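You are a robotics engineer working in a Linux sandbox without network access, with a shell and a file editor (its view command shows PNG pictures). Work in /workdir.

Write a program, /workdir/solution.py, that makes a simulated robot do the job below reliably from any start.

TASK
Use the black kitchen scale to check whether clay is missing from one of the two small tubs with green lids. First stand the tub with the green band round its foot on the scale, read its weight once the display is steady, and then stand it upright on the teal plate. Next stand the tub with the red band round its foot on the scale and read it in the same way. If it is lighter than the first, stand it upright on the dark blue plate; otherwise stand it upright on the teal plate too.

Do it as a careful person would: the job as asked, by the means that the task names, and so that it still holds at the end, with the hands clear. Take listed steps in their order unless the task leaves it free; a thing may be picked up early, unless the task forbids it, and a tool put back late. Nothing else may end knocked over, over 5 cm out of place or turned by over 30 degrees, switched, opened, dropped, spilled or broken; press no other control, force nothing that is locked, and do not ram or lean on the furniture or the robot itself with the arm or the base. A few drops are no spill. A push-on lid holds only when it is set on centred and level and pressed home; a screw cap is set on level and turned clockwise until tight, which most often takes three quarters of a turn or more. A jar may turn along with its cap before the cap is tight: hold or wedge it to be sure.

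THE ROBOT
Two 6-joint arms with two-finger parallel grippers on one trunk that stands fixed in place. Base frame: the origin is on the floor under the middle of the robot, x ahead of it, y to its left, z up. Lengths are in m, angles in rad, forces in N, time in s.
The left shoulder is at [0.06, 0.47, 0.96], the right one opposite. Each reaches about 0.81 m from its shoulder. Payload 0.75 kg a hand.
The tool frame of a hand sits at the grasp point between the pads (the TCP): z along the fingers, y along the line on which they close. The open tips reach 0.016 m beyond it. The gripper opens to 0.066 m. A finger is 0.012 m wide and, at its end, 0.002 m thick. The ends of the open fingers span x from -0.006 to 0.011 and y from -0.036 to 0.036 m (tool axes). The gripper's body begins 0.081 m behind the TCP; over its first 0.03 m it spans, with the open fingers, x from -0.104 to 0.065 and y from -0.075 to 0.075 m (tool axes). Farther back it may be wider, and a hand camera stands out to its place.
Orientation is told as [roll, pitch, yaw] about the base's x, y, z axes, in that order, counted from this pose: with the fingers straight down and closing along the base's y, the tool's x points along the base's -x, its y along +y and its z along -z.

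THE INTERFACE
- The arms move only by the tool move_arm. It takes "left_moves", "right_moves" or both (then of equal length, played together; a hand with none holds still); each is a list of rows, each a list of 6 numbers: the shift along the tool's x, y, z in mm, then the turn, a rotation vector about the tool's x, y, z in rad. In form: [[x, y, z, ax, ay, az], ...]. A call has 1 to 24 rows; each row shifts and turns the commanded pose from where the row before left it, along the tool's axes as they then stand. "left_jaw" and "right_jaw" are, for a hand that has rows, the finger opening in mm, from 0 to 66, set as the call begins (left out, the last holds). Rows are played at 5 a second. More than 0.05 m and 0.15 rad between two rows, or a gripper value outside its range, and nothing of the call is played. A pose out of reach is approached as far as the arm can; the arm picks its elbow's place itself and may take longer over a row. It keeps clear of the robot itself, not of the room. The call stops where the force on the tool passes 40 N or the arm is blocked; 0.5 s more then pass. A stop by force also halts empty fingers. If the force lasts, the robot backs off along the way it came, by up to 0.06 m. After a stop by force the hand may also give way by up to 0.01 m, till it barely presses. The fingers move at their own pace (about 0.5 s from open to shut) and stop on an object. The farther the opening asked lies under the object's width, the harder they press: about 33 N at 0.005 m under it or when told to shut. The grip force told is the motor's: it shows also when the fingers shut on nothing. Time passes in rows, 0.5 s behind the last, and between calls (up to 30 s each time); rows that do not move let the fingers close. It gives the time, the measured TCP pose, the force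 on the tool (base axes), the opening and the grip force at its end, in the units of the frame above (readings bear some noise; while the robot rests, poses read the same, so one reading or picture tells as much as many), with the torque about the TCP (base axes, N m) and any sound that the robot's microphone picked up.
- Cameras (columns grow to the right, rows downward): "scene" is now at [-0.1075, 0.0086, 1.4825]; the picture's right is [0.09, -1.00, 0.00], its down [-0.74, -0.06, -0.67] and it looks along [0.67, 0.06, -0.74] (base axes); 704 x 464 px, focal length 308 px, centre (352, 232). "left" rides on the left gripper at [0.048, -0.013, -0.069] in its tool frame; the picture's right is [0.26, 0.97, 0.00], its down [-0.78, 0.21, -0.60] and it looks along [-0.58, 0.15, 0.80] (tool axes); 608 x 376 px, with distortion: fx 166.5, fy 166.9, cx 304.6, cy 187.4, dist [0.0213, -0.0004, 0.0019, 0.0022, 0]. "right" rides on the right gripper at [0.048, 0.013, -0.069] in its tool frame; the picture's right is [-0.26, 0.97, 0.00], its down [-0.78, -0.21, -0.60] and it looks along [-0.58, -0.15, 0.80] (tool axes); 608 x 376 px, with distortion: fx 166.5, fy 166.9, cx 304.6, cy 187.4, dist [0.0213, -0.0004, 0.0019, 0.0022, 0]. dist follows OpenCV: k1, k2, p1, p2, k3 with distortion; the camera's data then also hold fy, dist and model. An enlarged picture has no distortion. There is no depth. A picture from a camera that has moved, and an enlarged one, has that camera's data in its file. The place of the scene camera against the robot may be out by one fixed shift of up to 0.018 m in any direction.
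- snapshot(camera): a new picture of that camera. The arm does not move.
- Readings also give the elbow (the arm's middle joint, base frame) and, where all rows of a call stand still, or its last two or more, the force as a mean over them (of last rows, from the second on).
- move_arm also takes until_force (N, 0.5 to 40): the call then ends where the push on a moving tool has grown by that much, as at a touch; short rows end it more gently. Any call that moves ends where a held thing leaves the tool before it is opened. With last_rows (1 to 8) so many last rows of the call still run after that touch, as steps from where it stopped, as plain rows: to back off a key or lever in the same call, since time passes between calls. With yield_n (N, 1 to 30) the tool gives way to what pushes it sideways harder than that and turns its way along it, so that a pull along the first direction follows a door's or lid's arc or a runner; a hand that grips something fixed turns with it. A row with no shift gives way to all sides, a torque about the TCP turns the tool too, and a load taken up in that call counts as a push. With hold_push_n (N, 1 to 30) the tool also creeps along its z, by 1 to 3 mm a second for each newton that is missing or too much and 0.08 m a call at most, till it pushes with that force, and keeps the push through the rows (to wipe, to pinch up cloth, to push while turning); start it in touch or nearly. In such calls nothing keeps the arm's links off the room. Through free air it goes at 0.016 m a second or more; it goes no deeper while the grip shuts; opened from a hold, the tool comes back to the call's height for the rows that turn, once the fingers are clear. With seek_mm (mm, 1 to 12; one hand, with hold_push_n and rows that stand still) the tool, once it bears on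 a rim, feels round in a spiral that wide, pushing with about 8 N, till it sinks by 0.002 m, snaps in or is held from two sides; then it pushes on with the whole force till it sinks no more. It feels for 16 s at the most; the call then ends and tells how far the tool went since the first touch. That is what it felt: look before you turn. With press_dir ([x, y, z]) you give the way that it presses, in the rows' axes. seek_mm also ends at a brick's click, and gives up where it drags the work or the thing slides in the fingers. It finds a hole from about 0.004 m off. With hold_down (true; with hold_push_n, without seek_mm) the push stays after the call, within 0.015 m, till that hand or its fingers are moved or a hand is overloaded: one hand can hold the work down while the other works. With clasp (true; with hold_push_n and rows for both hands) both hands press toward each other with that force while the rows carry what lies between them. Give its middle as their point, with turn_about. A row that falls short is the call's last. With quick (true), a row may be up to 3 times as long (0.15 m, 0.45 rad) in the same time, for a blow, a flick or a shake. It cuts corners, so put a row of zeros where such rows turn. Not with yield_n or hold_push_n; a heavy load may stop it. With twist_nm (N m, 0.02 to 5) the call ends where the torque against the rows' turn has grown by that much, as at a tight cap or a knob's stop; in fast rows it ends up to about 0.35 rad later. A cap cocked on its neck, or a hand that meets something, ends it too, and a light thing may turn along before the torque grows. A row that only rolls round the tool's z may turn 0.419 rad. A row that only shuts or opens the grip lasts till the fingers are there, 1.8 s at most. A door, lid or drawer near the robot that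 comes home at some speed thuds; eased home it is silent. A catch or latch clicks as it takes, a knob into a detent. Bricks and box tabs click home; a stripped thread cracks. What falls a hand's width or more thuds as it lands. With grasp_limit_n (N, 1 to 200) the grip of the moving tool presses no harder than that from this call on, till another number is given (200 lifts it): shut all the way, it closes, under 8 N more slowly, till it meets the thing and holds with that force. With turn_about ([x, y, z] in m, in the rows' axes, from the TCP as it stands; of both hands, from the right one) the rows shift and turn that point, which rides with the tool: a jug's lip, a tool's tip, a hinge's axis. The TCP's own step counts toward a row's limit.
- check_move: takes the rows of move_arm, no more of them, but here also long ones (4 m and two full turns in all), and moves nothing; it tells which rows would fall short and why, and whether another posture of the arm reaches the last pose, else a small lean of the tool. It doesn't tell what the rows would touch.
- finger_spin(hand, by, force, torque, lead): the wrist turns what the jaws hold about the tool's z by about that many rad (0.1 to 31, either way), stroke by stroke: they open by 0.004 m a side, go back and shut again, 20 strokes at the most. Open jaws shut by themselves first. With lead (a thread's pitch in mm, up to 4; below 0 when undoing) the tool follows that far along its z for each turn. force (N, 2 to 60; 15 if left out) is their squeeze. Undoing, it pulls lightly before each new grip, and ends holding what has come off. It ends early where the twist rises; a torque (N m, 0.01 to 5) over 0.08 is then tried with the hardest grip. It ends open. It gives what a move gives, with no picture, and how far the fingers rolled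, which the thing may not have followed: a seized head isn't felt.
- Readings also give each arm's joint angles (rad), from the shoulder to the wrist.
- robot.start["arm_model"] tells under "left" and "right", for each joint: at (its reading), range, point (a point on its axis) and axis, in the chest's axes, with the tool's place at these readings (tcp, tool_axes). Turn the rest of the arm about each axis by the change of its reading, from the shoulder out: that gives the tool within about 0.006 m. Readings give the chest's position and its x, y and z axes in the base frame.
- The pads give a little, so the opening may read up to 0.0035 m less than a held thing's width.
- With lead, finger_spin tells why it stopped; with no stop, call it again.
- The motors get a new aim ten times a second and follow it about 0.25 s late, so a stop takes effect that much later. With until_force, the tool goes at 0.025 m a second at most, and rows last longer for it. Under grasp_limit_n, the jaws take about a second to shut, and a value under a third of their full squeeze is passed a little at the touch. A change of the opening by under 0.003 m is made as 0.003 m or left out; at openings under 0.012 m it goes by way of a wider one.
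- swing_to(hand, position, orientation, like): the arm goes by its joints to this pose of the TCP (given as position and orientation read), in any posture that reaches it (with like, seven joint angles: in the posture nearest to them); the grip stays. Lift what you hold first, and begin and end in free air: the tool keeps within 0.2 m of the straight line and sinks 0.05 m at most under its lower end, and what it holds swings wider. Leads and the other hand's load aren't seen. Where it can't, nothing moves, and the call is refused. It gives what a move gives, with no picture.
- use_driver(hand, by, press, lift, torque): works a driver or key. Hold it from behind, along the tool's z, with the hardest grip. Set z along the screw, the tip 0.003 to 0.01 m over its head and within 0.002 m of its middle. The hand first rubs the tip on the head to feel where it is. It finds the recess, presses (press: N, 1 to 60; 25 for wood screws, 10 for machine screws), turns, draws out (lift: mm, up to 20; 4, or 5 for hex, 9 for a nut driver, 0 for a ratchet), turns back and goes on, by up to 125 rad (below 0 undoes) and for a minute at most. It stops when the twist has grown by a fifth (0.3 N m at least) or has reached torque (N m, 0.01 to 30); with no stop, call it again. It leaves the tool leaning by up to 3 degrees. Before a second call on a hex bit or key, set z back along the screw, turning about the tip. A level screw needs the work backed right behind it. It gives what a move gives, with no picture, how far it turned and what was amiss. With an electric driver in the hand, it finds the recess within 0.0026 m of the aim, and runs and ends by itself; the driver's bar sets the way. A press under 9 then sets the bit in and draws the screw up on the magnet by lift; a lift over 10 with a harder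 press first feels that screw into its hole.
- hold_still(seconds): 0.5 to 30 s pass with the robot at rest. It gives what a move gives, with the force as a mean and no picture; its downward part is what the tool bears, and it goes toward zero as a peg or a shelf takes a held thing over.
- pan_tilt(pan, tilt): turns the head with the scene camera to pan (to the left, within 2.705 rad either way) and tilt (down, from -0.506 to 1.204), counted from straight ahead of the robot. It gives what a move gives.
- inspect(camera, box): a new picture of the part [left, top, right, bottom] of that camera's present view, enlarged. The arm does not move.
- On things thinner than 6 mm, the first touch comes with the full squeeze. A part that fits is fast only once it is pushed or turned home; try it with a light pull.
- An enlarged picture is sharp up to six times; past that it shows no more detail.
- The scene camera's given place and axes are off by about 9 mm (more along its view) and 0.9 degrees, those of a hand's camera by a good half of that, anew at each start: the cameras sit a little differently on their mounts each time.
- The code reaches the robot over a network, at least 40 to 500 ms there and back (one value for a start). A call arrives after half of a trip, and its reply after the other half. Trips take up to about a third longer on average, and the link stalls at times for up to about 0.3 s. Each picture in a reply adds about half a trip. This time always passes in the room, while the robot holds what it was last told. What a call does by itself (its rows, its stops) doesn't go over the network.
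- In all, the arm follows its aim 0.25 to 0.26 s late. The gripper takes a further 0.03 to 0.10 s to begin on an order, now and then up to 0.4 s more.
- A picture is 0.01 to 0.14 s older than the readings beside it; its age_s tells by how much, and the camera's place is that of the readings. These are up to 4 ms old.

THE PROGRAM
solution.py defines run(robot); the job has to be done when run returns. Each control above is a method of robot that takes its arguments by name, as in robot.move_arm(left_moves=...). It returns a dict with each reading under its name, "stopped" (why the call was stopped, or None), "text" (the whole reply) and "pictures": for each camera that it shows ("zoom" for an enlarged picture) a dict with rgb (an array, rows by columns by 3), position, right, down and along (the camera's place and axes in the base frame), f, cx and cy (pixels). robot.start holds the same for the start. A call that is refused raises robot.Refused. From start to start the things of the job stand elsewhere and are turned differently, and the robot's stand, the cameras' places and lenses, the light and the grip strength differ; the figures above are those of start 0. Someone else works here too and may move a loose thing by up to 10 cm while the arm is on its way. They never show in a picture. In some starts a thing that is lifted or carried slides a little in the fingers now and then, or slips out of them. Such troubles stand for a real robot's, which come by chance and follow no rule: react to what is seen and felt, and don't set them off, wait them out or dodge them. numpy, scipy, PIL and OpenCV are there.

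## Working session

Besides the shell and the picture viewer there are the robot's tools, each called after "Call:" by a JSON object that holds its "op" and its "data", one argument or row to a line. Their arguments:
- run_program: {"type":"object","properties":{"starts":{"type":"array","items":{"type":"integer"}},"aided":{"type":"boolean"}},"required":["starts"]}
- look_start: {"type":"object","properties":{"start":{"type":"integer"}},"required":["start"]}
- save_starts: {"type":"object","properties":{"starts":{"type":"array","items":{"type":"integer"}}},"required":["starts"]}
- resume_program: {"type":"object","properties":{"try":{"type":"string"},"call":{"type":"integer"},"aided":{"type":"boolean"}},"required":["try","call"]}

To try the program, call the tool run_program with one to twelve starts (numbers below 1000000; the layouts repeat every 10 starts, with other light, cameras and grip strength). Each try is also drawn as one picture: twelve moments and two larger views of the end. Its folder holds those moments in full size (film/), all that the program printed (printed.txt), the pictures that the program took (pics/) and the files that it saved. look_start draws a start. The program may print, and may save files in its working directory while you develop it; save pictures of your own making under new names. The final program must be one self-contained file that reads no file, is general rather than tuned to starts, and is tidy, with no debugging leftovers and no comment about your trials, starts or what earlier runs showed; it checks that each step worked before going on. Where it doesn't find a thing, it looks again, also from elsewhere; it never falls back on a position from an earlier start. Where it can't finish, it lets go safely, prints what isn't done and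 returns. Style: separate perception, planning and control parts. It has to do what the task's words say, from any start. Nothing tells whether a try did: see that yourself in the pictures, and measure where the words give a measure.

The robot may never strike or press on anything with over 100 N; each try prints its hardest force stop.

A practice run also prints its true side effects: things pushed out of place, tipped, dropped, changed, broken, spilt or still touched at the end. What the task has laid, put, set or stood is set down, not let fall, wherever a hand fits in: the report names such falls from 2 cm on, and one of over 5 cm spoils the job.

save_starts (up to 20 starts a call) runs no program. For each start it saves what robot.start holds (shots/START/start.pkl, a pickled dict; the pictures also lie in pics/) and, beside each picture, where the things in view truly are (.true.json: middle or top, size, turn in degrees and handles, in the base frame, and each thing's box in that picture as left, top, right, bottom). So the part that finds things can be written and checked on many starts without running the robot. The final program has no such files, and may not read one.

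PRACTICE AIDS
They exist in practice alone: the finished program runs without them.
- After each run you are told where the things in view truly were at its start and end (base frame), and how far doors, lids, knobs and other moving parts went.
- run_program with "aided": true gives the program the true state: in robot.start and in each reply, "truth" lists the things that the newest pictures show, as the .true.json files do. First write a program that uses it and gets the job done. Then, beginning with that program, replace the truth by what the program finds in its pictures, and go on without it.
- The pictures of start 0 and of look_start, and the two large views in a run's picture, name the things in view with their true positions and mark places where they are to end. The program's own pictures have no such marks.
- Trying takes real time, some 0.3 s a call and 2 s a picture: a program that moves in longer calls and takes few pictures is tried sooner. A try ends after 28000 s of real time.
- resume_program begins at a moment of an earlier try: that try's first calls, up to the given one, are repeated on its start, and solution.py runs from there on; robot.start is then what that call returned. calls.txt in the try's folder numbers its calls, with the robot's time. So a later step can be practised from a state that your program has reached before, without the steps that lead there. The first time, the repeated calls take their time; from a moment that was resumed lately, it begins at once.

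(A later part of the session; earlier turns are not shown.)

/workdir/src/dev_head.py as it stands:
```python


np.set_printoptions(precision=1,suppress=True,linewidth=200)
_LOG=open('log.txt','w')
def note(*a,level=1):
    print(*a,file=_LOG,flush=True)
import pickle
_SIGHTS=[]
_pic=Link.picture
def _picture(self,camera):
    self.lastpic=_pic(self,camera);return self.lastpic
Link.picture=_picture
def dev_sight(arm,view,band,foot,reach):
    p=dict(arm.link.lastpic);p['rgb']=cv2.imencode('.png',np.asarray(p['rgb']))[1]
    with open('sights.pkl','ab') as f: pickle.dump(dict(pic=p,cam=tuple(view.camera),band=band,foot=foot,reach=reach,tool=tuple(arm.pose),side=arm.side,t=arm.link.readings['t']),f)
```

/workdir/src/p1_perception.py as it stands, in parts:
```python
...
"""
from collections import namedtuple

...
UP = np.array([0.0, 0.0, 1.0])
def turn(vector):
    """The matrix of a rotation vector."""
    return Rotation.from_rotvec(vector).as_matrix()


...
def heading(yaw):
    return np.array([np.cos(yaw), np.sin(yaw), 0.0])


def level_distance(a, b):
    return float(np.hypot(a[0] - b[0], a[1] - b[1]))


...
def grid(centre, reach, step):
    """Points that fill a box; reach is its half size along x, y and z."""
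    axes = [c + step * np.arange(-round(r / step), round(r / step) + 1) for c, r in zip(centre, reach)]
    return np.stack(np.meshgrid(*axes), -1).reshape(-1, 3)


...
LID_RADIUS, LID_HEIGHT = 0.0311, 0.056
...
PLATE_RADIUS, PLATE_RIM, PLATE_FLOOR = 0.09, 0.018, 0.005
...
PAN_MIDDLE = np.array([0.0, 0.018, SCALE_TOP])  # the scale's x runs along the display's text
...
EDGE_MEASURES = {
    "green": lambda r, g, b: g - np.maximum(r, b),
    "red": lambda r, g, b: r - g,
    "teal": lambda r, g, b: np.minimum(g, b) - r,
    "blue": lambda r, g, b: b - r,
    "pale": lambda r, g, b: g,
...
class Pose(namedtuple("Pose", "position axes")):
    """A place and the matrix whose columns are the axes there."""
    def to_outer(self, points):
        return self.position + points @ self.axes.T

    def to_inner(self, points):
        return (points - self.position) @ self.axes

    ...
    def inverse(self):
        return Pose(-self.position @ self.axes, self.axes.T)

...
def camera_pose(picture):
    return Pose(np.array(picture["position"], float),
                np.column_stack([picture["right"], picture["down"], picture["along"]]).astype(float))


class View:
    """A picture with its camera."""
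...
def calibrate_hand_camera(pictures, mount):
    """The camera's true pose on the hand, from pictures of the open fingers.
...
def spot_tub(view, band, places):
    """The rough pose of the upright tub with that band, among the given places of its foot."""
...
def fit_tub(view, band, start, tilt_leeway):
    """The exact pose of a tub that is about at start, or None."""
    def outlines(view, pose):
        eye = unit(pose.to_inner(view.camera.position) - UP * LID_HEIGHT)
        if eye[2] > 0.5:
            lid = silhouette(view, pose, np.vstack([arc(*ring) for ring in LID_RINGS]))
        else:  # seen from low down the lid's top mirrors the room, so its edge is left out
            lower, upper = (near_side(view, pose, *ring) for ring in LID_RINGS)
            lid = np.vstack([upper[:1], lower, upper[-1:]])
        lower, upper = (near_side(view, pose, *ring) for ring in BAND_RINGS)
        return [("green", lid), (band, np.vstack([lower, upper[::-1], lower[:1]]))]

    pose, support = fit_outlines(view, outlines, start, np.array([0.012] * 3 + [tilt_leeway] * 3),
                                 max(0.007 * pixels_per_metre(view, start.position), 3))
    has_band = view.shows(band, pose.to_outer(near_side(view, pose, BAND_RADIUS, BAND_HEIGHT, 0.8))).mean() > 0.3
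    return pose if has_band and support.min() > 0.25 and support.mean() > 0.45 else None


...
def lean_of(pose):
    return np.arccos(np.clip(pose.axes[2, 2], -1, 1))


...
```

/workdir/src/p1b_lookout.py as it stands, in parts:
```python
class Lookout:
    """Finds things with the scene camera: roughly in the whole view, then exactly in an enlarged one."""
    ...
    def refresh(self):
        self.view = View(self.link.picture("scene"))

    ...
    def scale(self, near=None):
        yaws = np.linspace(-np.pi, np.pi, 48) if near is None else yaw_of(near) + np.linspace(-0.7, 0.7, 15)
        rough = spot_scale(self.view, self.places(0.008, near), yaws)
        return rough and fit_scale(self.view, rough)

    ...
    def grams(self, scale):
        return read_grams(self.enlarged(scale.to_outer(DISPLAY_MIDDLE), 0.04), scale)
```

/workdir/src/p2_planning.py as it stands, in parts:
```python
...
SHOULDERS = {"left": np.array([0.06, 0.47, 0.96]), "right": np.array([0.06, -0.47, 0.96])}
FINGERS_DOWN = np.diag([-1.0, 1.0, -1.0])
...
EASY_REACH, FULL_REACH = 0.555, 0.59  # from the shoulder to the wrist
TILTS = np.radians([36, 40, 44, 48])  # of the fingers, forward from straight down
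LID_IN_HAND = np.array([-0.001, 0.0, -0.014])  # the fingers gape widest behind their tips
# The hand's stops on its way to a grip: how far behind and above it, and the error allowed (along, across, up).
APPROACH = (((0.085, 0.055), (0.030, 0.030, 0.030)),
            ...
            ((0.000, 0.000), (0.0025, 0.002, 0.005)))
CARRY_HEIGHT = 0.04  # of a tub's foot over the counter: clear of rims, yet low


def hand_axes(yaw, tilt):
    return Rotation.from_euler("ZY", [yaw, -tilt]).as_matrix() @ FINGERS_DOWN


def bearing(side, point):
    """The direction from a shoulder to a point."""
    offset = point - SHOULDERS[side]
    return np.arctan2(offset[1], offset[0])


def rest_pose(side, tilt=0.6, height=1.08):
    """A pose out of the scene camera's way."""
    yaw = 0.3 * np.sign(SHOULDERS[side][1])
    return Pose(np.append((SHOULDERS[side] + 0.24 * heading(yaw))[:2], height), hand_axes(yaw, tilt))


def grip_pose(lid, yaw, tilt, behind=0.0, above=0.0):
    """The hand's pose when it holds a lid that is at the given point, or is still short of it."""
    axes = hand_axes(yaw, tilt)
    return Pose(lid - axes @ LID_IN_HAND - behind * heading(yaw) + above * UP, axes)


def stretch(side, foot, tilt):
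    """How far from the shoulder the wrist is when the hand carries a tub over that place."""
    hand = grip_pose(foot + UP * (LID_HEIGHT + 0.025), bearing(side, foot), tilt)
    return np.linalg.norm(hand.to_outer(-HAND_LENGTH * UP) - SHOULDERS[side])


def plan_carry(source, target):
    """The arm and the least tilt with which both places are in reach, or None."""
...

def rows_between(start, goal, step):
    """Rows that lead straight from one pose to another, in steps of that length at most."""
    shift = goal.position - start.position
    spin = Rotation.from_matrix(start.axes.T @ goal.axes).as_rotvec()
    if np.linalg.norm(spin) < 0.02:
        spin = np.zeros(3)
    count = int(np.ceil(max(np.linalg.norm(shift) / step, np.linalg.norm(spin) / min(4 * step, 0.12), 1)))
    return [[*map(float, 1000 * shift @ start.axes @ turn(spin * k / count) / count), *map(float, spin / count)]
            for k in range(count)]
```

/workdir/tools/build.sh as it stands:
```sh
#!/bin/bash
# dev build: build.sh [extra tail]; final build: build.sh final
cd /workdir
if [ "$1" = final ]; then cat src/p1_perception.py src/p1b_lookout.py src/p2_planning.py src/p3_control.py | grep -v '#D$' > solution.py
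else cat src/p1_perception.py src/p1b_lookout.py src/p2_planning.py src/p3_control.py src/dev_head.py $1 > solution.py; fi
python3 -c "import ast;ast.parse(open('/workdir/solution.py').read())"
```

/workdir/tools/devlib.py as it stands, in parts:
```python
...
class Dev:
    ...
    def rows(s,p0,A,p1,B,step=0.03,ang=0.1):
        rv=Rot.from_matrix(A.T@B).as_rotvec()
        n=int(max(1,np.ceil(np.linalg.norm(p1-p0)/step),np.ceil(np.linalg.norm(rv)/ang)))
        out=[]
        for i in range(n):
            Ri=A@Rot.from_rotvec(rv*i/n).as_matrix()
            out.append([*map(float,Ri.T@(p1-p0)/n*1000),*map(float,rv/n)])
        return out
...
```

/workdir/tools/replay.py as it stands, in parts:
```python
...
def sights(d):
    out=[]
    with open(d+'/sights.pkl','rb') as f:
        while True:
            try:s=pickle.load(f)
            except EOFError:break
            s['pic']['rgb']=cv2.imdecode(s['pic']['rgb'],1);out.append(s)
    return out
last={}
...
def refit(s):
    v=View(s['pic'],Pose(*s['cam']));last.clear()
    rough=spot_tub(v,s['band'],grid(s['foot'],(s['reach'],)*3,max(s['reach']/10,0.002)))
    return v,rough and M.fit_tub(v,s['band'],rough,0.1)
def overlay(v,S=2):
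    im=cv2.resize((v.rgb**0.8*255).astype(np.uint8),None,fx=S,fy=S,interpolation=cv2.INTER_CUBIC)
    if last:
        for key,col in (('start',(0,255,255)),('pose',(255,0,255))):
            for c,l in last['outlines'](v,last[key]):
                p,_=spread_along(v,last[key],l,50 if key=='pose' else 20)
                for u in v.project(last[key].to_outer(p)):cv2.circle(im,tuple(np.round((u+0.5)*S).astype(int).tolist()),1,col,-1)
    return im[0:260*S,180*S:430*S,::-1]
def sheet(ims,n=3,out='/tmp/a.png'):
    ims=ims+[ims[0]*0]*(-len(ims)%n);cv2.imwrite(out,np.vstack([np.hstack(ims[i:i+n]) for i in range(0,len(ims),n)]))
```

```bash
cd /workdir; cat > /tmp/t1.py <<'EOF'
import sys;sys.path[:0]=['/workdir/tools']
from replay import *
S=sights('runs/009_start1')
held=[s for s in S if abs(s['reach']-0.02)<1e-6]
print(len(S),len(held))
ims=[]
for s in held[:3]+[x for x in sights('runs/009_start5') if abs(x['reach']-0.02)<1e-6][:3]:
    v,t=refit(s);ims.append(overlay(v));print(t and Pose(*s['tool']).to_inner(t.to_outer(UP*LID_HEIGHT))*1000,last['sup'])
sheet(ims)
EOF
python3 /tmp/t1.py
```

```text
31 8
[  0.7  -0.6 -16. ] [0.6 0.9]
[ 7.5 -0.6 -7.4] [0.8 0.9]
[  0.7  -1.  -18.9] [0.7 0.9]
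[ -3.7  -0.3 -19.1] [0.8 0.9]
[ -3.8  -0.3 -18.7] [0.7 0.9]
[ -0.4  -0.3 -14.5] [0.7 0.9]
```

View /tmp/a.png

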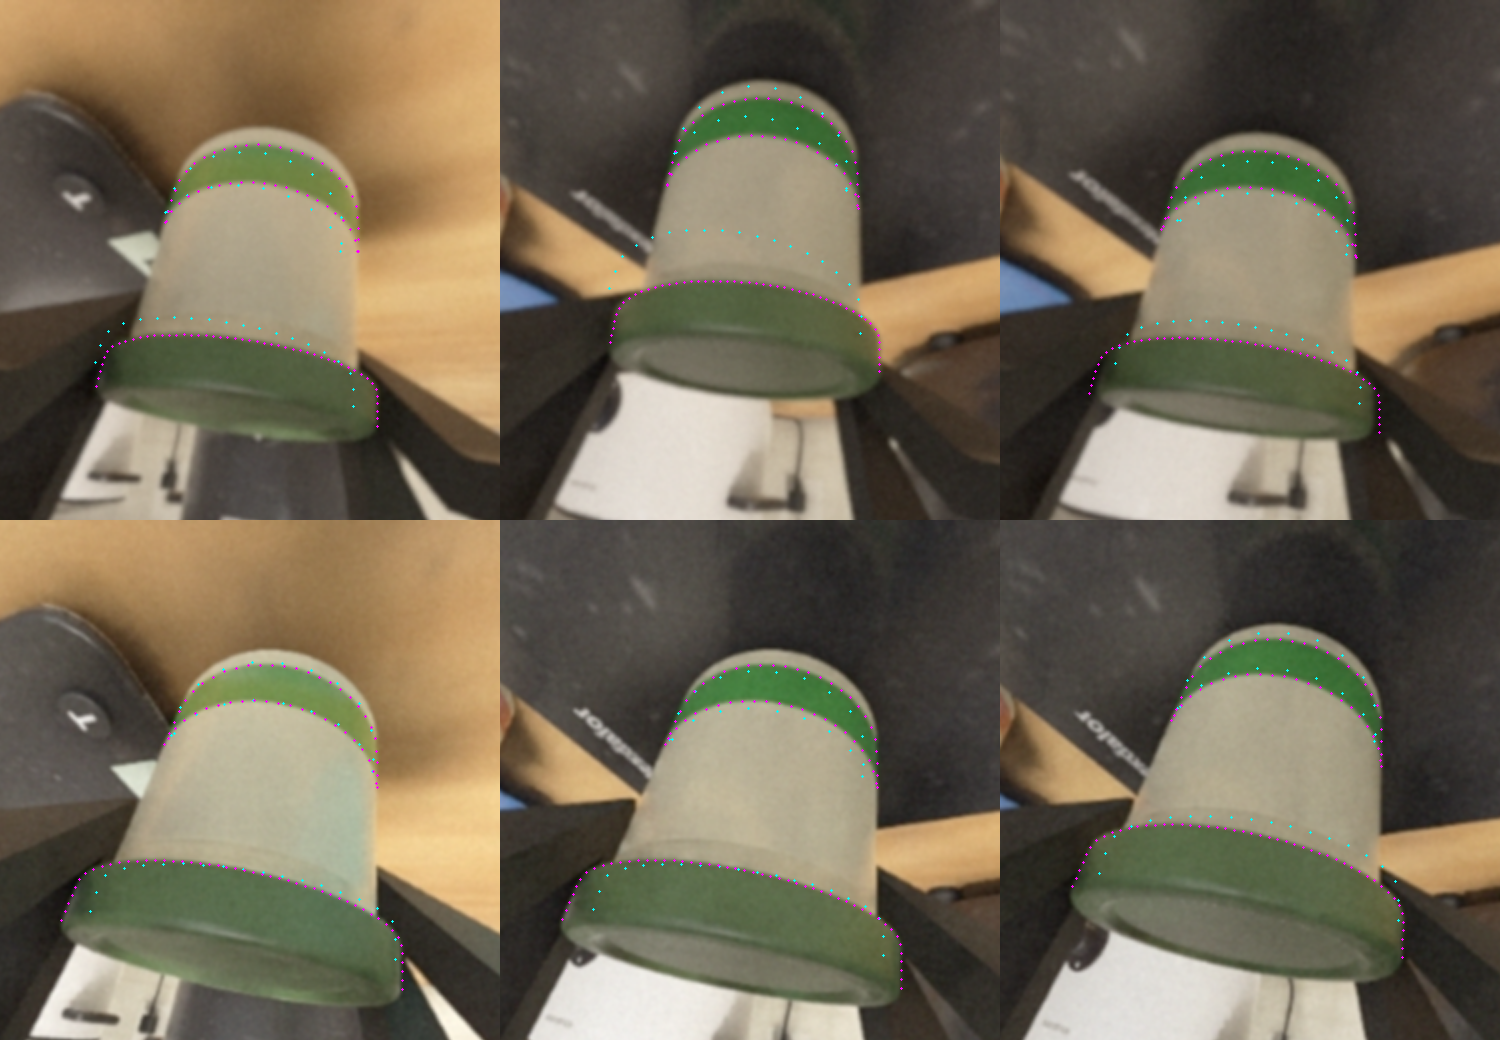

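```bash
cd /workdir; cat > /tmp/t2.py <<'EOF'
import sys,glob;sys.path[:0]=['/workdir/tools']
from replay import *
from multiprocessing import Pool
ME={'old':lambda r,g,b:g-np.maximum(r,b),
 'n1':lambda r,g,b:np.minimum(g-0.6*r-0.4*b,g-b)/(g+0.1)*0.5,
 'n2':lambda r,g,b:np.minimum(g-0.7*r-0.3*b,g-b)/(g+0.2)*0.7,
 'n3':lambda r,g,b:np.minimum(g-0.55*r-0.45*b,g-b)/(g+0.25)*0.8}
def job(a):
    d,m=a;M.EDGE_MEASURES['green']=ME[m];out=[]
    for s in sights(d):
        v,t=refit(s)
        out.append((s['reach'],s['band'],None if t is None else Pose(*s['tool']).to_inner(t.to_outer(UP*LID_HEIGHT))*1000,None if t is None else t.to_outer(UP*LID_HEIGHT)*1000,last.get('sup',np.zeros(2))))
    return out
D=sorted(glob.glob('runs/009_start*'))
with Pool(8) as p:
  for m in ME:
    R=p.map(job,[(d,m) for d in D]);A=sum(R,[])
    sup=np.array([a[4] for a in A]);miss=sum(a[2] is None for a in A)
    step=[np.linalg.norm(b[3]-a[3]) for a,b in zip(A,A[1:]) if a[2] is not None and b[2] is not None and abs(b[0]-0.016)<1e-6 and abs(a[0]-0.016)<1e-6]
    hold=[np.linalg.norm(b[2]-a[2]) for a,b in zip(A,A[1:]) if a[2] is not None and b[2] is not None and abs(b[0]-0.02)<1e-6]
    print(m,len(A),'miss',miss,'sup',sup.mean(0).round(2)*100,np.percentile(sup,3,axis=0)*100,'step',np.percentile(step,[50,90,99]),'hold',np.percentile(hold,[50,75,90,99]))
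EOF
nproc; python3 /tmp/t2.py
```

```text
2
old 267 miss 1 sup [84. 89.] [65.  83.3] step [1.  2.3 4.5] hold [1.3 2.3 3.7 7.7]
n1 267 miss 0 sup [88. 87.] [71.7 76.7] step [1.4 3.7 5.5] hold [0.8 1.7 2.3 7.2]
n2 267 miss 0 sup [90. 89.] [75.  81.6] step [1.4 3.3 4.9] hold [0.9 1.6 2.5 7. ]
n3 267 miss 0 sup [90. 89.] [75.  81.6] step [1.2 3.  4.4] hold [0.7 1.4 2.1 6.8]
```

```bash
cd /workdir; python3 - <<'EOF'
s=open('/tmp/t2.py').read()
a=s.index("ME={");b=s.index("def job")
s=s[:a]+"""ME={'p1':lambda r,g,b:np.minimum(g-0.55*r-0.45*b,g-b)*1.4,
 'p2':lambda r,g,b:np.minimum(g-0.7*r-0.3*b,g-b)*1.4,
 'p3':lambda r,g,b:np.minimum(g-0.7*r-0.3*b,g-b)/(g+0.6)*1.3}
"""+s[b:].replace('Pool(8)','Pool(2)')
open('/tmp/t2.py','w').write(s)
EOF
python3 /tmp/t2.py
```

```text
p1 267 miss 2 sup [86. 90.] [61.7 83.3] step [1.  2.  3.2] hold [0.5 0.9 1.7 6. ]
p2 267 miss 1 sup [90. 90.] [73.3 85. ] step [1.  1.9 2.7] hold [0.8 1.3 2.2 5.9]
p3 267 miss 0 sup [91. 89.] [75.  83.3] step [1.2 2.7 3.7] hold [0.9 1.5 2.4 6.4]
```

```bash
cd /workdir; sed -i 's|"green": lambda r, g, b: g - np.maximum(r, b),|"green": lambda r, g, b: 1.4 * np.minimum(g - 0.7 * r - 0.3 * b, g - b),|' src/p1_perception.py; cat > /tmp/t3.py <<'EOF'
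import sys,glob;sys.path[:0]=['/workdir/tools']
from replay import *
R=[]
for d in sorted(glob.glob('runs/009_start*')):
    for i,s in enumerate(sights(d)):
        v,t=refit(s)
        R.append((last.get('sup',np.zeros(2)).min(),d,i,t is None,overlay(v,2) if t is None or last['sup'].min()<0.75 else None))
R.sort(key=lambda r:r[0])
for r in R[:6]:print(r[:4])
sheet([r[4] for r in R[:3]])
EOF
python3 /tmp/t3.py
```

```text
(np.float64(0.25), 'runs/009_start1', 15, True)
(np.float64(0.65), 'runs/009_start1', 22, False)
(np.float64(0.7), 'runs/009_start1', 5, False)
(np.float64(0.7166666666666667), 'runs/009_start1', 4, False)
(np.float64(0.7166666666666667), 'runs/009_start4', 20, False)
(np.float64(0.7166666666666667), 'runs/009_start9', 22, False)
```

View /tmp/a.png

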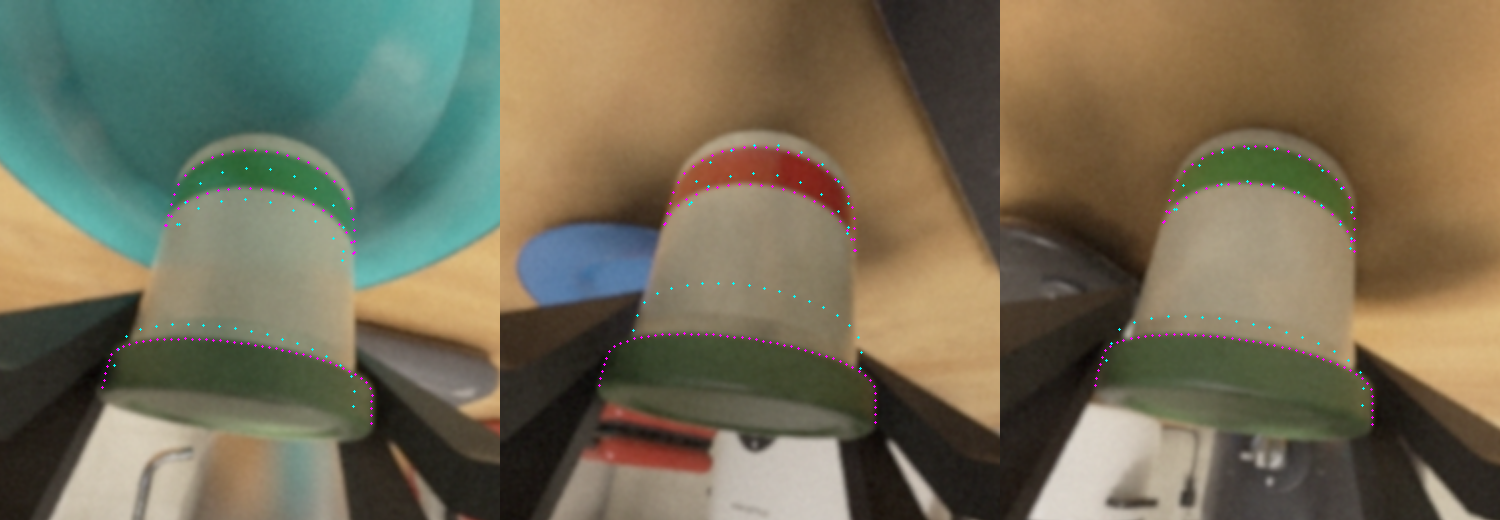

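```bash
cd /workdir; cp -r src /tmp/src_v1; python3 - <<'EOF'
s=open('src/p1_perception.py').read()
s=s.replace('1.4 * np.minimum(g - 0.7 * r - 0.3 * b, g - b),','2 * np.minimum(g - 0.7 * r - 0.3 * b, g - b) / (1 + g),')
s=s.replace('support.min() > 0.25 and support.mean() > 0.45','support.min() > 0.2 and support.mean() > 0.45')
open('src/p1_perception.py','w').write(s)

s=open('src/p2_planning.py').read()
a=s.index("# The hand's stops on its way");b=s.index("CARRY_HEIGHT =")
s=s[:a]+'''# The hand's stops on its way to a grip: how far behind and above it, and the error allowed along the tool's axes.
APPROACH = (((0.085, 0.055), (0.030, 0.030, 0.030)),
            ((0.045, 0.015), (0.012, 0.005, 0.012)),
            ((0.022, 0.004), (0.008, 0.002, 0.008)),
            ((0.010, 0.000), (0.006, 0.002, 0.007)),
            ((0.000, 0.000), (0.0035, 0.002, 0.005)))
'''+s[b:]
s=s.replace('''def hand_axes(''','''def hand_axes(''',1)
s=s.replace('''CARRY_HEIGHT = 0.04  # of a tub's foot over the counter: clear of rims, yet low
''','''CARRY_HEIGHT = 0.038  # of a tub's foot over the counter: clear of rims, yet low
TUB_SPACING = 0.069  # between two tubs on one plate
''')
s=s.replace('''def rows_between(''','''def route(side, source, target, neighbour):
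    """The places by which a tub is carried.  It comes up from behind a tub that stands in its way."""
    if neighbour is not None:
        passes = min(level_distance(place, neighbour) for place in np.linspace(source, target, 40))
        if passes < TUB_SPACING + 0.02:
            back = -heading(bearing(side, neighbour))
            behind = min(np.linspace(source, target, 40), key=lambda place: level_distance(place, neighbour))
            return [behind + (0.11 - (behind - neighbour) @ back) * back, target]
    return [target]


def waypoints(start, end, leg):
    """Evenly spaced places on the straight way from start to end, that far apart at most."""
    return np.linspace(start, end, 1 + int(np.ceil(max(np.linalg.norm(end - start) / leg, 1))))[1:]


def rows_between(''')
open('src/p2_planning.py','w').write(s)
EOF
cat > src/p3_control.py <<'EOF'


# ======================================================================================
# Control
# ======================================================================================

OPEN_JAW = 66  # mm
GRIP_FORCE, SETTING_FORCE = 15, 2  # N
STILL = [0.0] * 6
ATTEMPTS = 8


class Setback(Exception):
    """A step didn't work; it may be tried again after a fresh look."""


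class Stuck(Exception):
    """The job can't be finished."""


class Link:
    """The robot's controls and its newest readings."""

    def __init__(self, robot):
        self.robot = robot
        self.readings = robot.start

    def move(self, **orders):
        try:
            self.readings = self.robot.move_arm(**orders)
        except self.robot.Refused as refusal:
            raise Setback(f"a move was refused ({refusal})") from refusal
        if self.readings["stopped"]:
            note('STOPPED',self.readings['stopped'],self.readings['left_finger_gap'],self.readings['right_finger_gap'],self.readings['t'])  #D
            raise Setback(f"a move was stopped ({self.readings['stopped']})")

    def wait(self, seconds):
        self.readings = self.robot.hold_still(seconds=seconds)

    def turn_head(self, pan, tilt):
        self.readings = self.robot.pan_tilt(pan=pan, tilt=tilt)

    def picture(self, camera):
        return self.robot.snapshot(camera=camera)["pictures"][camera]

    def enlarged(self, camera, box):
        return self.robot.inspect(camera=camera, box=[int(edge) for edge in box])["pictures"]["zoom"]


class Arm:
    """One arm with its gripper and hand camera."""

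    def __init__(self, link, side):
        self.link, self.side = link, side
        self.first_picture = link.robot.start["pictures"].get(side) or link.picture(side)
        self.mount = self.pose.inverse().carry(camera_pose(self.first_picture))
        self.landmarks = []  # places by the scene camera, each with what this arm's own measure adds to it
        self.band = self.held = None  # the held tub's colour, and its pose in tool axes

    def reading(self, name):
        return self.link.readings[f"{self.side}_{name}"]

    @property
    def pose(self):
        axes = Rotation.from_euler("xyz", self.reading("orientation")).as_matrix() @ FINGERS_DOWN
        return Pose(np.array(self.reading("position"), float), axes)

    def from_scene(self, point):
        """A place that the scene camera gave, as this arm measures it."""
        if not self.landmarks:
            return point
        return point + min(reversed(self.landmarks), key=lambda mark: round(level_distance(mark[0], point), 1))[1]

    def play(self, rows, jaw=None, **limits):
        grip = {} if jaw is None else {f"{self.side}_jaw": jaw}
        for first in range(0, len(rows), 24):
            self.link.move(**{f"{self.side}_moves": rows[first:first + 24]}, **grip, **limits)

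    def go(self, goal, step=0.03, within=None):
        """Move to a pose.  The soft joints leave a lag, which is made up until it is within the given length."""
        for _ in range(1 if within is None else 4):
            self.play(rows_between(self.pose, goal, step))
            note('   go',self.side,(self.pose.position-goal.position)*1000,self.reading('ft_force'),self.reading('finger_gap'))  #D
            if within is None or np.linalg.norm(goal.position - self.pose.position) < within:
                break

    def shift(self, offset, step=0.015):
        self.go(Pose(self.pose.position + offset, self.pose.axes), step)

    def calibrate(self):
        """Find how the camera truly sits on the hand, from the open fingers against changing backgrounds."""
        pictures = [self.first_picture]
        for tilt, height in ((0.0, 1.12), (0.6, 1.08), (1.2, 1.18), (0.3, 1.15)):
            self.play(rows_between(self.pose, rest_pose(self.side, tilt, height), 0.04), jaw=OPEN_JAW)
            pictures.append(self.link.picture(self.side))
            found = len(pictures) > 2 and calibrate_hand_camera(pictures, self.mount)
            if found:
                self.mount = found
                return
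        raise Stuck(f"the {self.side} camera doesn't show the fingers")

    def sight_tub(self, band, foot, reach):
        """The pose of the tub whose foot is expected within reach of that place, by the hand camera; or None."""
        view = View(self.link.picture(self.side), self.pose.carry(self.mount))
        rough = spot_tub(view, band, grid(foot, (reach, reach, reach), max(reach / 10, 0.002)))
        dev_sight(self, view, band, foot, reach)  #D
        return rough and fit_tub(view, band, rough, 0.1)

    def close_in(self, band, foot, tilt):
        """Bring the open fingers round a tub's lid, looking at every stop.  Gives the tub's pose."""
        lid, reach = foot + UP * LID_HEIGHT, 0.04
        yaw = bearing(self.side, lid)
        self.go(grip_pose(lid, yaw, tilt, 0.11, 0.11), 0.04)
        for stop, allowed in APPROACH:
            for attempt in range(6):
                goal = grip_pose(lid, yaw, tilt, *stop)
                share = 1 if attempt < 2 else 0.6  # whole corrections can swing to and fro
                self.go(Pose(goal.position * share + self.pose.position * (1 - share), goal.axes), 0.012)
                tub = self.sight_tub(band, lid - UP * LID_HEIGHT, reach)
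                if tub is None or level_distance(tub.to_outer(UP * LID_HEIGHT), lid) > 1.3 * reach:
                    raise Setback(f"the {band}-banded tub isn't where it was")
                lid, reach = tub.to_outer(UP * LID_HEIGHT), 0.016
                miss = self.pose.to_inner(grip_pose(lid, yaw, tilt, *stop).position)
                note('stop',stop,'miss',miss*1000,'lid',lid*1000,'axis',np.degrees(tub.axes[:,2]@turn(UP*yaw))[:2])  #D
                if np.all(np.abs(miss) < np.multiply(allowed, 1 + 0.1 * attempt)):
                    break
            else:
                raise Setback("the hand doesn't line up with the tub")
        return tub

    def pick(self, band, seen, tilt):
        """Grip the tub whose foot the scene camera has seen at that place."""
        tub = self.close_in(band, self.from_scene(seen), tilt)
        self.landmarks.append((seen, tub.to_outer(UP * LID_HEIGHT) - UP * LID_HEIGHT - seen))
        self.band, self.held = band, self.pose.inverse().carry(tub)
        self.play([STILL] * 5, jaw=0, grasp_limit_n=GRIP_FORCE)
        note('grip',self.reading('finger_gap'),self.reading('grasp_force'),'offset',self.landmarks[-1][1]*1000)  #D
        self.check_hold()

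    def grips(self):
        return self.held is not None and 0.048 < self.reading("finger_gap") < 0.0645

    def check_hold(self):
        """Feel that the tub is still in the fingers, and look how it sits there now."""
        if not self.grips():
            raise Setback("the tub isn't in the fingers")
        tub = self.sight_tub(self.band, self.foot(), 0.02)
        note('hold',tub and (self.pose.to_inner(tub.to_outer(UP*LID_HEIGHT))*1000,np.degrees(tub.axes[:,2]@turn(UP*bearing(self.side,tub.position)))[:2]),self.reading('finger_gap'))  #D
        if tub is not None:
            self.held = self.pose.inverse().carry(tub)

    def foot(self):
        return self.pose.to_outer(self.held.position)

    def bring_foot(self, foot, tilt, within=None):
        """Move the held tub's foot to a place.  Short legs keep it level and show if it slides."""
        places = waypoints(self.foot(), foot, 0.035)
        for left, place in zip(range(len(places) - 1, -1, -1), places):
            axes = hand_axes(bearing(self.side, place), tilt)
            self.go(Pose(place - axes @ self.held.position, axes), 0.012, None if left else within)
            self.check_hold()

    def lower(self, surface):
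        """Lower the held tub until it stands on a surface that is about at the given height."""
        down = [float(part) for part in -UP @ self.pose.axes]
        for attempt in range(8):
            before = self.foot()[2]
            self.play([STILL] * 14, hold_push_n=SETTING_FORCE, press_dir=down)
            note('down',round((self.foot()[2]-surface)*1000,1),self.reading('ft_force'),self.reading('finger_gap'))  #D
            if attempt and before - self.foot()[2] < 0.0015:
                self.shift(0.008 * UP)  # takes the push off, but is too little to lift the tub
                if self.foot()[2] - surface < 0.016:
                    return
                break
        raise Setback("the tub doesn't come to rest where it should")

    def let_go(self):
        """Open the fingers and draw back level, so that they clear the lid."""
        start, empty = self.pose, self.reading("finger_gap") < 0.048
        self.band = self.held = None
        if empty:
            self.shift(0.05 * UP)
        self.play([STILL] * 3, jaw=OPEN_JAW)
        note('opened',(self.pose.position-start.position)*1000,self.reading('ft_force'))  #D
        if not empty:
            back = 0.008 * UP - 0.055 * heading(bearing(self.side, start.position))
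            for place in waypoints(start.position + 0.003 * UP, start.position + back, 0.012):
                self.go(Pose(place, start.axes), 0.006)

    def rest(self):
        """Rise clear of the things on the counter and leave the scene camera's view."""
        rest = rest_pose(self.side)
        if level_distance(self.pose.position, rest.position) > 0.03:
            rise = max(rest.position[2] - 0.02 - self.pose.position[2], 0)
            self.shift(rise * UP - 0.03 * heading(bearing(self.side, self.pose.position)), 0.03)
        self.go(rest, 0.04)


class Job:
    """The steps of the job, each checked and repeated if need be."""

    HEAD_TURNS = ((0.0, 0.85), (0.35, 0.8), (-0.35, 0.8), (0.0, 0.65), (0.0, 0.85))

    def __init__(self, robot):
        self.link = Link(robot)
        self.lookout = Lookout(self.link)
        self.arms = {side: Arm(self.link, side) for side in SHOULDERS}
        self.stands = {}  # the last seen poses of the scale and the plates
        self.tubs = {}  # the last seen places of the tubs' feet
        self.to_do = ["weighing the green-banded tub", "standing it on the teal plate",
                      "weighing the red-banded tub", "standing it on its plate", "the last check"]

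    def search(self, name, find):
        """Find a thing in the newest picture, or else with the head turned other ways."""
        found = find()
        for head_turn in self.HEAD_TURNS:
            if found is not None:
                break
            note('SEARCH',name)  #D
            self.link.turn_head(*head_turn)
            self.lookout.refresh()
            found = find()
        if found is None:
            raise Stuck(f"the {name} can't be found")
        return found

    def see_stand(self, name, near=None):
        pose = self.lookout.scale(near) if name == "scale" else self.lookout.plate(name, near)
        if pose is not None:
            self.stands[name] = pose
        return pose

    def find_stand(self, name):
        return self.search(name if name == "scale" else f"{name} plate", lambda: self.see_stand(name))

    def find_tub(self, band):
        tub = self.search(f"{band}-banded tub", lambda: self.lookout.tub(band))
        self.tubs[band] = tub.position
        return tub

    def spot_on(self, name, aside=0.0):
        """Where a tub's foot belongs on the scale or on a plate."""
        if name == "scale":
            return self.stands[name].to_outer(PAN_MIDDLE)
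        return self.stands[name].position + UP * PLATE_FLOOR + aside

    def prepare(self):
        for arm in self.arms.values():
            arm.calibrate()
        self.lookout.refresh()
        self.lookout.counter_height = np.mean([self.find_stand(name).position[2] for name in ("teal", "blue")])
        self.find_tub("red")

    def hover(self, arm, tilt, spot, within=None):
        """Bring the held tub over a place that the scene camera gave."""
        place = arm.from_scene(np.append(spot[:2], self.lookout.counter_height + CARRY_HEIGHT))
        neighbour = self.tubs.get("red" if arm.band == "green" else "green")
        for place in route(arm.side, arm.foot(), place, None if neighbour is None else arm.from_scene(neighbour)):
            arm.bring_foot(place, tilt, within)

    def carry(self, arm, tilt, band, name, aside):
        """Carry a tub to the scale or a plate, and set it down once that is seen to be under it."""
        source = self.tubs[band]
        arm.pick(band, source, tilt)
        arm.bring_foot(arm.foot() + UP * (self.lookout.counter_height + CARRY_HEIGHT - source[2]), tilt, 0.005)
        for _ in range(4):
            spot = self.spot_on(name, aside)
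            self.hover(arm, tilt, spot)
            self.lookout.refresh()
            if self.see_stand(name, self.stands[name]) is None:
                raise Setback("the place for the tub is out of sight")
            note('target again',(self.spot_on(name, aside)-spot)*1000)  #D
            if level_distance(self.spot_on(name, aside), spot) < 0.012:
                return self.set_down(arm, tilt, spot)
            if stretch(arm.side, self.spot_on(name), tilt) > FULL_REACH:
                break
        raise Setback("the place for the tub has moved away")

    @staticmethod
    def set_down(arm, tilt, spot):
        spot = arm.from_scene(spot)
        arm.bring_foot(spot + 0.015 * UP, tilt, 0.005)
        arm.lower(spot[2])
        note('set at',(arm.foot()-spot)*1000)  #D
        arm.let_go()

    def recover(self, arm, tilt, source):
        """After a setback: put a tub that is still held back where it was, and let go."""
        self.link.wait(0.5)
        for _ in range(2):
            try:
                if not arm.grips():
                    return arm.let_go()
                self.hover(arm, tilt, source)
                return self.set_down(arm, tilt, source)
            except Setback as setback:
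                print(f"While putting the tub back, {setback}.")
        raise Stuck("the tub can't be put back")

    def stand(self, band, name, aside=0.0, within=0.025):
        """See to it that a tub stands upright on the scale or on a plate, that far aside of its middle."""
        for attempt in range(ATTEMPTS + 1):
            self.lookout.refresh()
            tub = self.find_tub(band)
            self.find_stand(name)
            spot = self.spot_on(name, aside)
            note('====',band,name,'tub',tub.position*1000,'to spot',(tub.position-spot)*1000,'lean',np.degrees(lean_of(tub)).round(1),'t',self.link.readings['t'])  #D
            if level_distance(tub.position, spot) < within and lean_of(tub) < 0.15:
                return
            plan = plan_carry(tub.position, spot)
            if plan is None or attempt == ATTEMPTS:
                raise Stuck(f"the {band}-banded tub " + ("doesn't get to its place" if plan else "is out of reach"))
            arm, tilt = self.arms[plan[0]], plan[1]
            try:
                self.carry(arm, tilt, band, name, aside)
            except Setback as setback:
                print(f"Looking again, because {setback}.")
                note('SETBACK',setback)  #D
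                self.recover(arm, tilt, tub.position)
            arm.rest()

    def weigh(self, band):
        """Stand a tub on the scale and read the display once it has shown the same three times running."""
        for _ in range(3):
            self.stand(band, "scale")
            readings = []
            for _ in range(8):
                self.link.wait(1.0)
                readings.append(self.lookout.grams(self.stands["scale"]))
                note('grams',readings)  #D
                if readings[-1] and readings[-3:] == [readings[-1]] * 3:
                    print(f"The {band}-banded tub weighs {readings[-1]} g.")
                    return readings[-1]
        raise Stuck("the display shows no steady weight")

    def share_teal_plate(self):
        """Move the first tub to the far side of its plate, and stand the second one in front of it."""
        plate = self.spot_on("teal")
        side = min(SHOULDERS, key=lambda side: stretch(side, plate, TILTS[0]))
        away = TUB_SPACING * heading(bearing(side, plate))
        self.stand("green", "teal", away / 2, 0.009)
        self.stand("red", "teal", (self.tubs["green"] - self.spot_on("teal")) * [1, 1, 0] - away, 0.015)

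    def do(self):
        self.prepare()
        first = self.weigh("green")
        self.to_do.pop(0)
        self.stand("green", "teal")
        self.to_do.pop(0)
        second = self.weigh("red")
        self.to_do.pop(0)
        plate = "blue" if second < first else "teal"
        plate = dev_plate(plate)  #D
        if plate == "blue":
            self.stand("red", plate)
        else:
            self.share_teal_plate()
        self.to_do.pop(0)
        self.stand("green", "teal", within=0.05)
        print(f"Done: the green-banded tub stands on the teal plate, and the red-banded one on the {plate} plate.")

    def give_up(self):
        """Set down what is still held, right where it is, and draw the hands back."""
        for arm in self.arms.values():
            with suppress(Setback):
                if arm.grips():
                    arm.lower(arm.foot()[2])
            with suppress(Setback):
                if arm.held is not None:
                    arm.let_go()
                arm.rest()


def run(robot):
    job = Job(robot)
    try:
        job.do()
    except (Stuck, Setback, robot.Refused) as trouble:
        job.give_up()
        print(f"Stopped, because {trouble}. Not done: {'; '.join(job.to_do)}.")
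EOF
sed -i 's/^from collections import namedtuple/from collections import namedtuple\nfrom contextlib import suppress/' src/p1_perception.py
cat >> src/dev_head.py <<'EOF'
def dev_plate(p): return p
EOF
cat > src/dev_teal.py <<'EOF'
def dev_plate(p): return 'teal'
EOF
cat > tools/brief.py <<'EOF'
import sys,re,glob
for d in sys.argv[1:]:
    L=open(d+'/log.txt').read().split('\n');print('##',d[5:],re.sub(r'The (\w+)-banded tub weighs','',open(d+'/printed.txt').read().strip().replace('\n',' | '))[:420].replace('Done: the green-banded tub stands on the teal plate, and the red-banded one on the','Done'))
    n=0;last=None;looks=[];gaps=[];ends=[];worst=0
    nums=lambda l:[float(x) for x in re.findall(r'-?\d+\.\d*',l)]
    for l in L:
        if l.startswith('stop'):n+=1
        elif l.startswith('grip'): looks.append(n);gaps.append(round(nums(l)[0]*1000));n=0;last=None
        elif l.startswith('hold'):
            v=nums(l)
            if len(v)<6 or (last and max(abs(v[0]-last[0]),abs(v[2]-last[2]))>3.5): print('      ',l.replace('array','')[:100])
            if len(v)>=6: last=v
        elif l.startswith('target'):
            if max(map(abs,nums(l)))>4: print('      ',l)
        elif l.startswith('set at'): ends.append([round(x) for x in nums(l)])
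        elif l.startswith('opened'):
            if max(map(abs,nums(l)[:3]))>4: print('      ',l)
        elif re.match('[A-Z]',l): print('  ',l[:200])
    print('   looks',looks,'gaps',gaps,'set',str(ends).replace(' ',''))
EOF
tools/build.sh; python3 -c "
import sys;sys.path.insert(0,'/workdir');import os;os.chdir('/tmp');import solution"
```

```text
(no output)
```

Call:
{"op": "run_program", "data": {
  "starts": [21,25,28]
}}

```text
start 21: the program ran to its end; ended at 265 s after 249 calls; force stops 0; side effects: none; picture: runs/011_start21/film.png
truly, at the start (base frame, m): modelling clay tub middle [0.38, 0.24, 0.929], turned 90.0 degrees; kitchen scale pan top [0.43, 0.062, 0.918], turned 180.0 degrees; side plate middle [0.385, 0.463, 0.911], turned 5.0 degrees; modelling clay tub middle [0.38, -0.07, 0.929], turned 90.0 degrees; side plate middle [0.43, -0.2, 0.911], turned 90.0 degrees; lid middle [0.38, -0.07, 0.956], turned 90.0 degrees; lid middle [0.38, 0.24, 0.956], turned 90.0 degrees; kitchen scale tare button middle [0.375, 0.166, 0.919], slid to -0.0 (shut 0.0, open 0.002); kitchen scale middle [0.43, 0.08, 0.909], turned 180.0 degrees; rice cooker heat dial middle [0.583, 0.16, 0.952], turned to 210.0 degrees (shut 210.0, open 0.0); slow cooker heat dial middle [0.583, -0.27, 0.952], turned to 210.0 degrees (shut 210.0, open 0.0); rice cooker lid middle [0.713, 0.16, 1.115], turned -90.0 degrees; side plate middle [0.435, -0.4, 0.911], turned 90.0 degrees; utensil drawer middle [0.531, -0.028, 0.745], slid to 0.0 (shut 0.0, open 0.39); rice cooker middle [0.713, 0.16, 0.995], turned -90.0 degrees
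truly, at the end (base frame, m): modelling clay tub middle [0.388, 0.471, 0.934], turned 126.0 degrees; kitchen scale pan top [0.43, 0.062, 0.918], turned -180.0 degrees; side plate middle [0.385, 0.463, 0.911], turned 4.0 degrees; modelling clay tub middle [0.43, -0.203, 0.934], turned 84.0 degrees; side plate middle [0.43, -0.2, 0.911], turned 90.0 degrees; lid middle [0.388, 0.471, 0.961], turned 126.0 degrees; crust crumb middle [0.395, -0.53, 0.903], turned 165.0 degrees; crust crumb middle [0.41, -0.575, 0.903], turned 50.0 degrees; crust crumb middle [0.44, -0.55, 0.903], turned 100.0 degrees; crust crumb middle [0.455, -0.59, 0.903], turned -140.0 degrees; stirring stick middle [0.366, -0.7, 0.904], turned 90.0 degrees; side plate middle [0.435, -0.4, 0.911], turned 90.0 degrees; sponge middle [0.41, 0.72, 0.916]; cereal bowl middle [0.45, -0.75, 0.929], turned 90.0 degrees; stand mixer beater middle [0.6, 0.57, 1.031], turned to 0.0 degrees (shut 0.0, open 180.0); mixer bowl middle [0.6, 0.552, 1.016], turned -90.0 degrees
truly, parts that move: kitchen scale tare button slides from 0 (shut) to 2 (open) mm: -0 at the start, -0 to -0 on the way, -0 at the end; rice cooker heat dial turns from 210 (shut) to 0 (open) degrees: 210 at the start, 210 to 210 on the way, 210 at the end; slow cooker heat dial turns from 210 (shut) to 0 (open) degrees: 210 at the start, 210 to 210 on the way, 210 at the end; utensil drawer slides from 0 (shut) to 390 (open) mm: 0 at the start, 0 to 0 on the way, 0 at the end; stand mixer beater turns from 0 (shut) to 180 (open) degrees: 0 at the start, 0 to 0 on the way, 0 at the end; stand mixer head turns from 0 (shut) to 50 (open) degrees: -0 at the start, -0 to -0 on the way, -0 at the end; left top counter drawer slides from 0 (shut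) to 390 (open) mm: 0 at the start, 0 to 0 on the way, 0 at the end
The green-banded tub weighs 106 g.
The red-banded tub weighs 36 g.
Done: the green-banded tub stands on the teal plate, and the red-banded one on the blue plate.

start 25: the program ran to its end; ended at 225 s after 240 calls; force stops 0; side effects: none; picture: runs/011_start25/film.png
truly, at the start (base frame, m): modelling clay tub middle [0.38, 0.24, 0.929], turned 90.0 degrees; kitchen scale pan top [0.43, 0.062, 0.918], turned -180.0 degrees; side plate middle [0.373, 0.4, 0.911], turned -88.0 degrees; modelling clay tub middle [0.38, -0.07, 0.929], turned 90.0 degrees; side plate middle [0.43, -0.2, 0.911], turned 90.0 degrees; lid middle [0.38, 0.24, 0.956], turned 90.0 degrees; lid middle [0.38, -0.07, 0.956], turned 90.0 degrees; kitchen scale tare button middle [0.375, 0.166, 0.919], slid to -0.0 (shut 0.0, open 0.002); kitchen scale middle [0.43, 0.08, 0.909], turned -180.0 degrees; rice cooker heat dial middle [0.583, 0.16, 0.952], turned to 210.0 degrees (shut 210.0, open 0.0); slow cooker heat dial middle [0.583, -0.27, 0.952], turned to 210.0 degrees (shut 210.0, open 0.0); rice cooker lid middle [0.713, 0.16, 1.115], turned -90.0 degrees; side plate middle [0.435, -0.4, 0.911], turned 90.0 degrees; utensil drawer middle [0.531, -0.027, 0.745], slid to 0.0 (shut 0.0, open 0.39); rice cooker middle [0.713, 0.16, 0.995], turned -90.0 degrees
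truly, at the end (base frame, m): modelling clay tub middle [0.368, 0.397, 0.934], turned 112.0 degrees; kitchen scale pan top [0.43, 0.062, 0.918], turned -180.0 degrees; side plate middle [0.373, 0.4, 0.911], turned -88.0 degrees; modelling clay tub middle [0.438, -0.201, 0.934], turned 83.0 degrees; side plate middle [0.43, -0.2, 0.911], turned 90.0 degrees; lid middle [0.368, 0.397, 0.961], turned 112.0 degrees; crust crumb middle [0.395, -0.53, 0.903], turned 165.0 degrees; crust crumb middle [0.41, -0.575, 0.903], turned 50.0 degrees; crust crumb middle [0.44, -0.55, 0.903], turned 100.0 degrees; crust crumb middle [0.455, -0.59, 0.903], turned -140.0 degrees; stirring stick middle [0.366, -0.7, 0.904], turned 90.0 degrees; sponge middle [0.41, 0.72, 0.916]; side plate middle [0.435, -0.4, 0.911], turned 90.0 degrees; cereal bowl middle [0.45, -0.75, 0.929], turned 90.0 degrees; stand mixer beater middle [0.6, 0.57, 1.031], turned to 0.0 degrees (shut 0.0, open 180.0); mixer bowl middle [0.6, 0.552, 1.016], turned -90.0 degrees
truly, parts that move: kitchen scale tare button slides from 0 (shut) to 2 (open) mm: -0 at the start, -0 to -0 on the way, -0 at the end; rice cooker heat dial turns from 210 (shut) to 0 (open) degrees: 210 at the start, 210 to 210 on the way, 210 at the end; slow cooker heat dial turns from 210 (shut) to 0 (open) degrees: 210 at the start, 210 to 210 on the way, 210 at the end; utensil drawer slides from 0 (shut) to 390 (open) mm: 0 at the start, 0 to 0 on the way, 0 at the end; stand mixer head turns from 0 (shut) to 50 (open) degrees: -0 at the start, -0 to -0 on the way, -0 at the end; stand mixer beater turns from 0 (shut) to 180 (open) degrees: 0 at the start, 0 to 0 on the way, 0 at the end; left top counter drawer slides from 0 (shut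) to 390 (open) mm: 0 at the start, 0 to 0 on the way, 0 at the end; sandwich press plate turns from 0 (shut) to 100 (open) degrees: -0 at the start, -0 to -0 on the way, -0 at the end
The green-banded tub weighs 106 g.
The red-banded tub weighs 36 g.
Done: the green-banded tub stands on the teal plate, and the red-banded one on the blue plate.

start 28: the program ran to its end; ended at 240 s after 237 calls; force stops 0; side effects: none; picture: runs/011_start28/film.png
truly, at the start (base frame, m): modelling clay tub middle [0.43, 0.19, 0.929], turned 90.0 degrees; kitchen scale pan top [0.48, 0.012, 0.918], turned -180.0 degrees; side plate middle [0.48, 0.33, 0.911], turned 90.0 degrees; modelling clay tub middle [0.43, -0.12, 0.929], turned 90.0 degrees; side plate middle [0.48, -0.25, 0.911], turned 90.0 degrees; lid middle [0.43, 0.19, 0.956], turned 90.0 degrees; lid middle [0.43, -0.12, 0.956], turned 90.0 degrees; kitchen scale tare button middle [0.425, 0.116, 0.919], slid to -0.0 (shut 0.0, open 0.002); kitchen scale middle [0.48, 0.03, 0.909], turned -180.0 degrees; rice cooker heat dial middle [0.633, 0.11, 0.952], turned to 210.0 degrees (shut 210.0, open 0.0); side plate middle [0.485, -0.45, 0.911], turned 90.0 degrees; slow cooker heat dial middle [0.633, -0.32, 0.952], turned to 210.0 degrees (shut 210.0, open 0.0)
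truly, at the end (base frame, m): modelling clay tub middle [0.483, 0.33, 0.934], turned 122.0 degrees; kitchen scale pan top [0.48, 0.012, 0.918], turned -180.0 degrees; side plate middle [0.48, 0.33, 0.911], turned 90.0 degrees; modelling clay tub middle [0.481, -0.253, 0.934], turned 73.0 degrees; side plate middle [0.48, -0.25, 0.911], turned 90.0 degrees; crust crumb middle [0.445, -0.58, 0.903], turned 165.0 degrees; crust crumb middle [0.46, -0.625, 0.903], turned 50.0 degrees; sponge middle [0.46, 0.67, 0.916]; crust crumb middle [0.49, -0.6, 0.903], turned 100.0 degrees; side plate middle [0.485, -0.45, 0.911], turned 90.0 degrees; crust crumb middle [0.505, -0.64, 0.903], turned -140.0 degrees; stirring stick middle [0.416, -0.75, 0.904], turned 90.0 degrees; lid middle [0.483, 0.33, 0.961], turned 122.0 degrees; stand mixer beater middle [0.65, 0.52, 1.031], turned to 0.0 degrees (shut 0.0, open 180.0); lid middle [0.481, -0.253, 0.961], turned 73.0 degrees; cereal bowl middle [0.46, 0.82, 0.929], turned 90.0 degrees
truly, parts that move: kitchen scale tare button slides from 0 (shut) to 2 (open) mm: -0 at the start, -0 to -0 on the way, -0 at the end; rice cooker heat dial turns from 210 (shut) to 0 (open) degrees: 210 at the start, 210 to 210 on the way, 210 at the end; slow cooker heat dial turns from 210 (shut) to 0 (open) degrees: 210 at the start, 210 to 210 on the way, 210 at the end; stand mixer head turns from 0 (shut) to 50 (open) degrees: -0 at the start, -0 to -0 on the way, -0 at the end; stand mixer beater turns from 0 (shut) to 180 (open) degrees: 0 at the start, 0 to 0 on the way, 0 at the end; dishwasher start button slides from 0 (shut) to 2 (open) mm: -0 at the start, -0 to -0 on the way, -0 at the end; utensil drawer slides from 0 (shut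) to 390 (open) mm: 0 at the start, 0 to 0 on the way, 0 at the end; left top counter drawer slides from 0 (shut) to 390 (open) mm: 0 at the start, 0 to 0 on the way, 0 at the end
The green-banded tub weighs 106 g.
The red-banded tub weighs 36 g.
Done: the green-banded tub stands on the teal plate, and the red-banded one on the blue plate.
```

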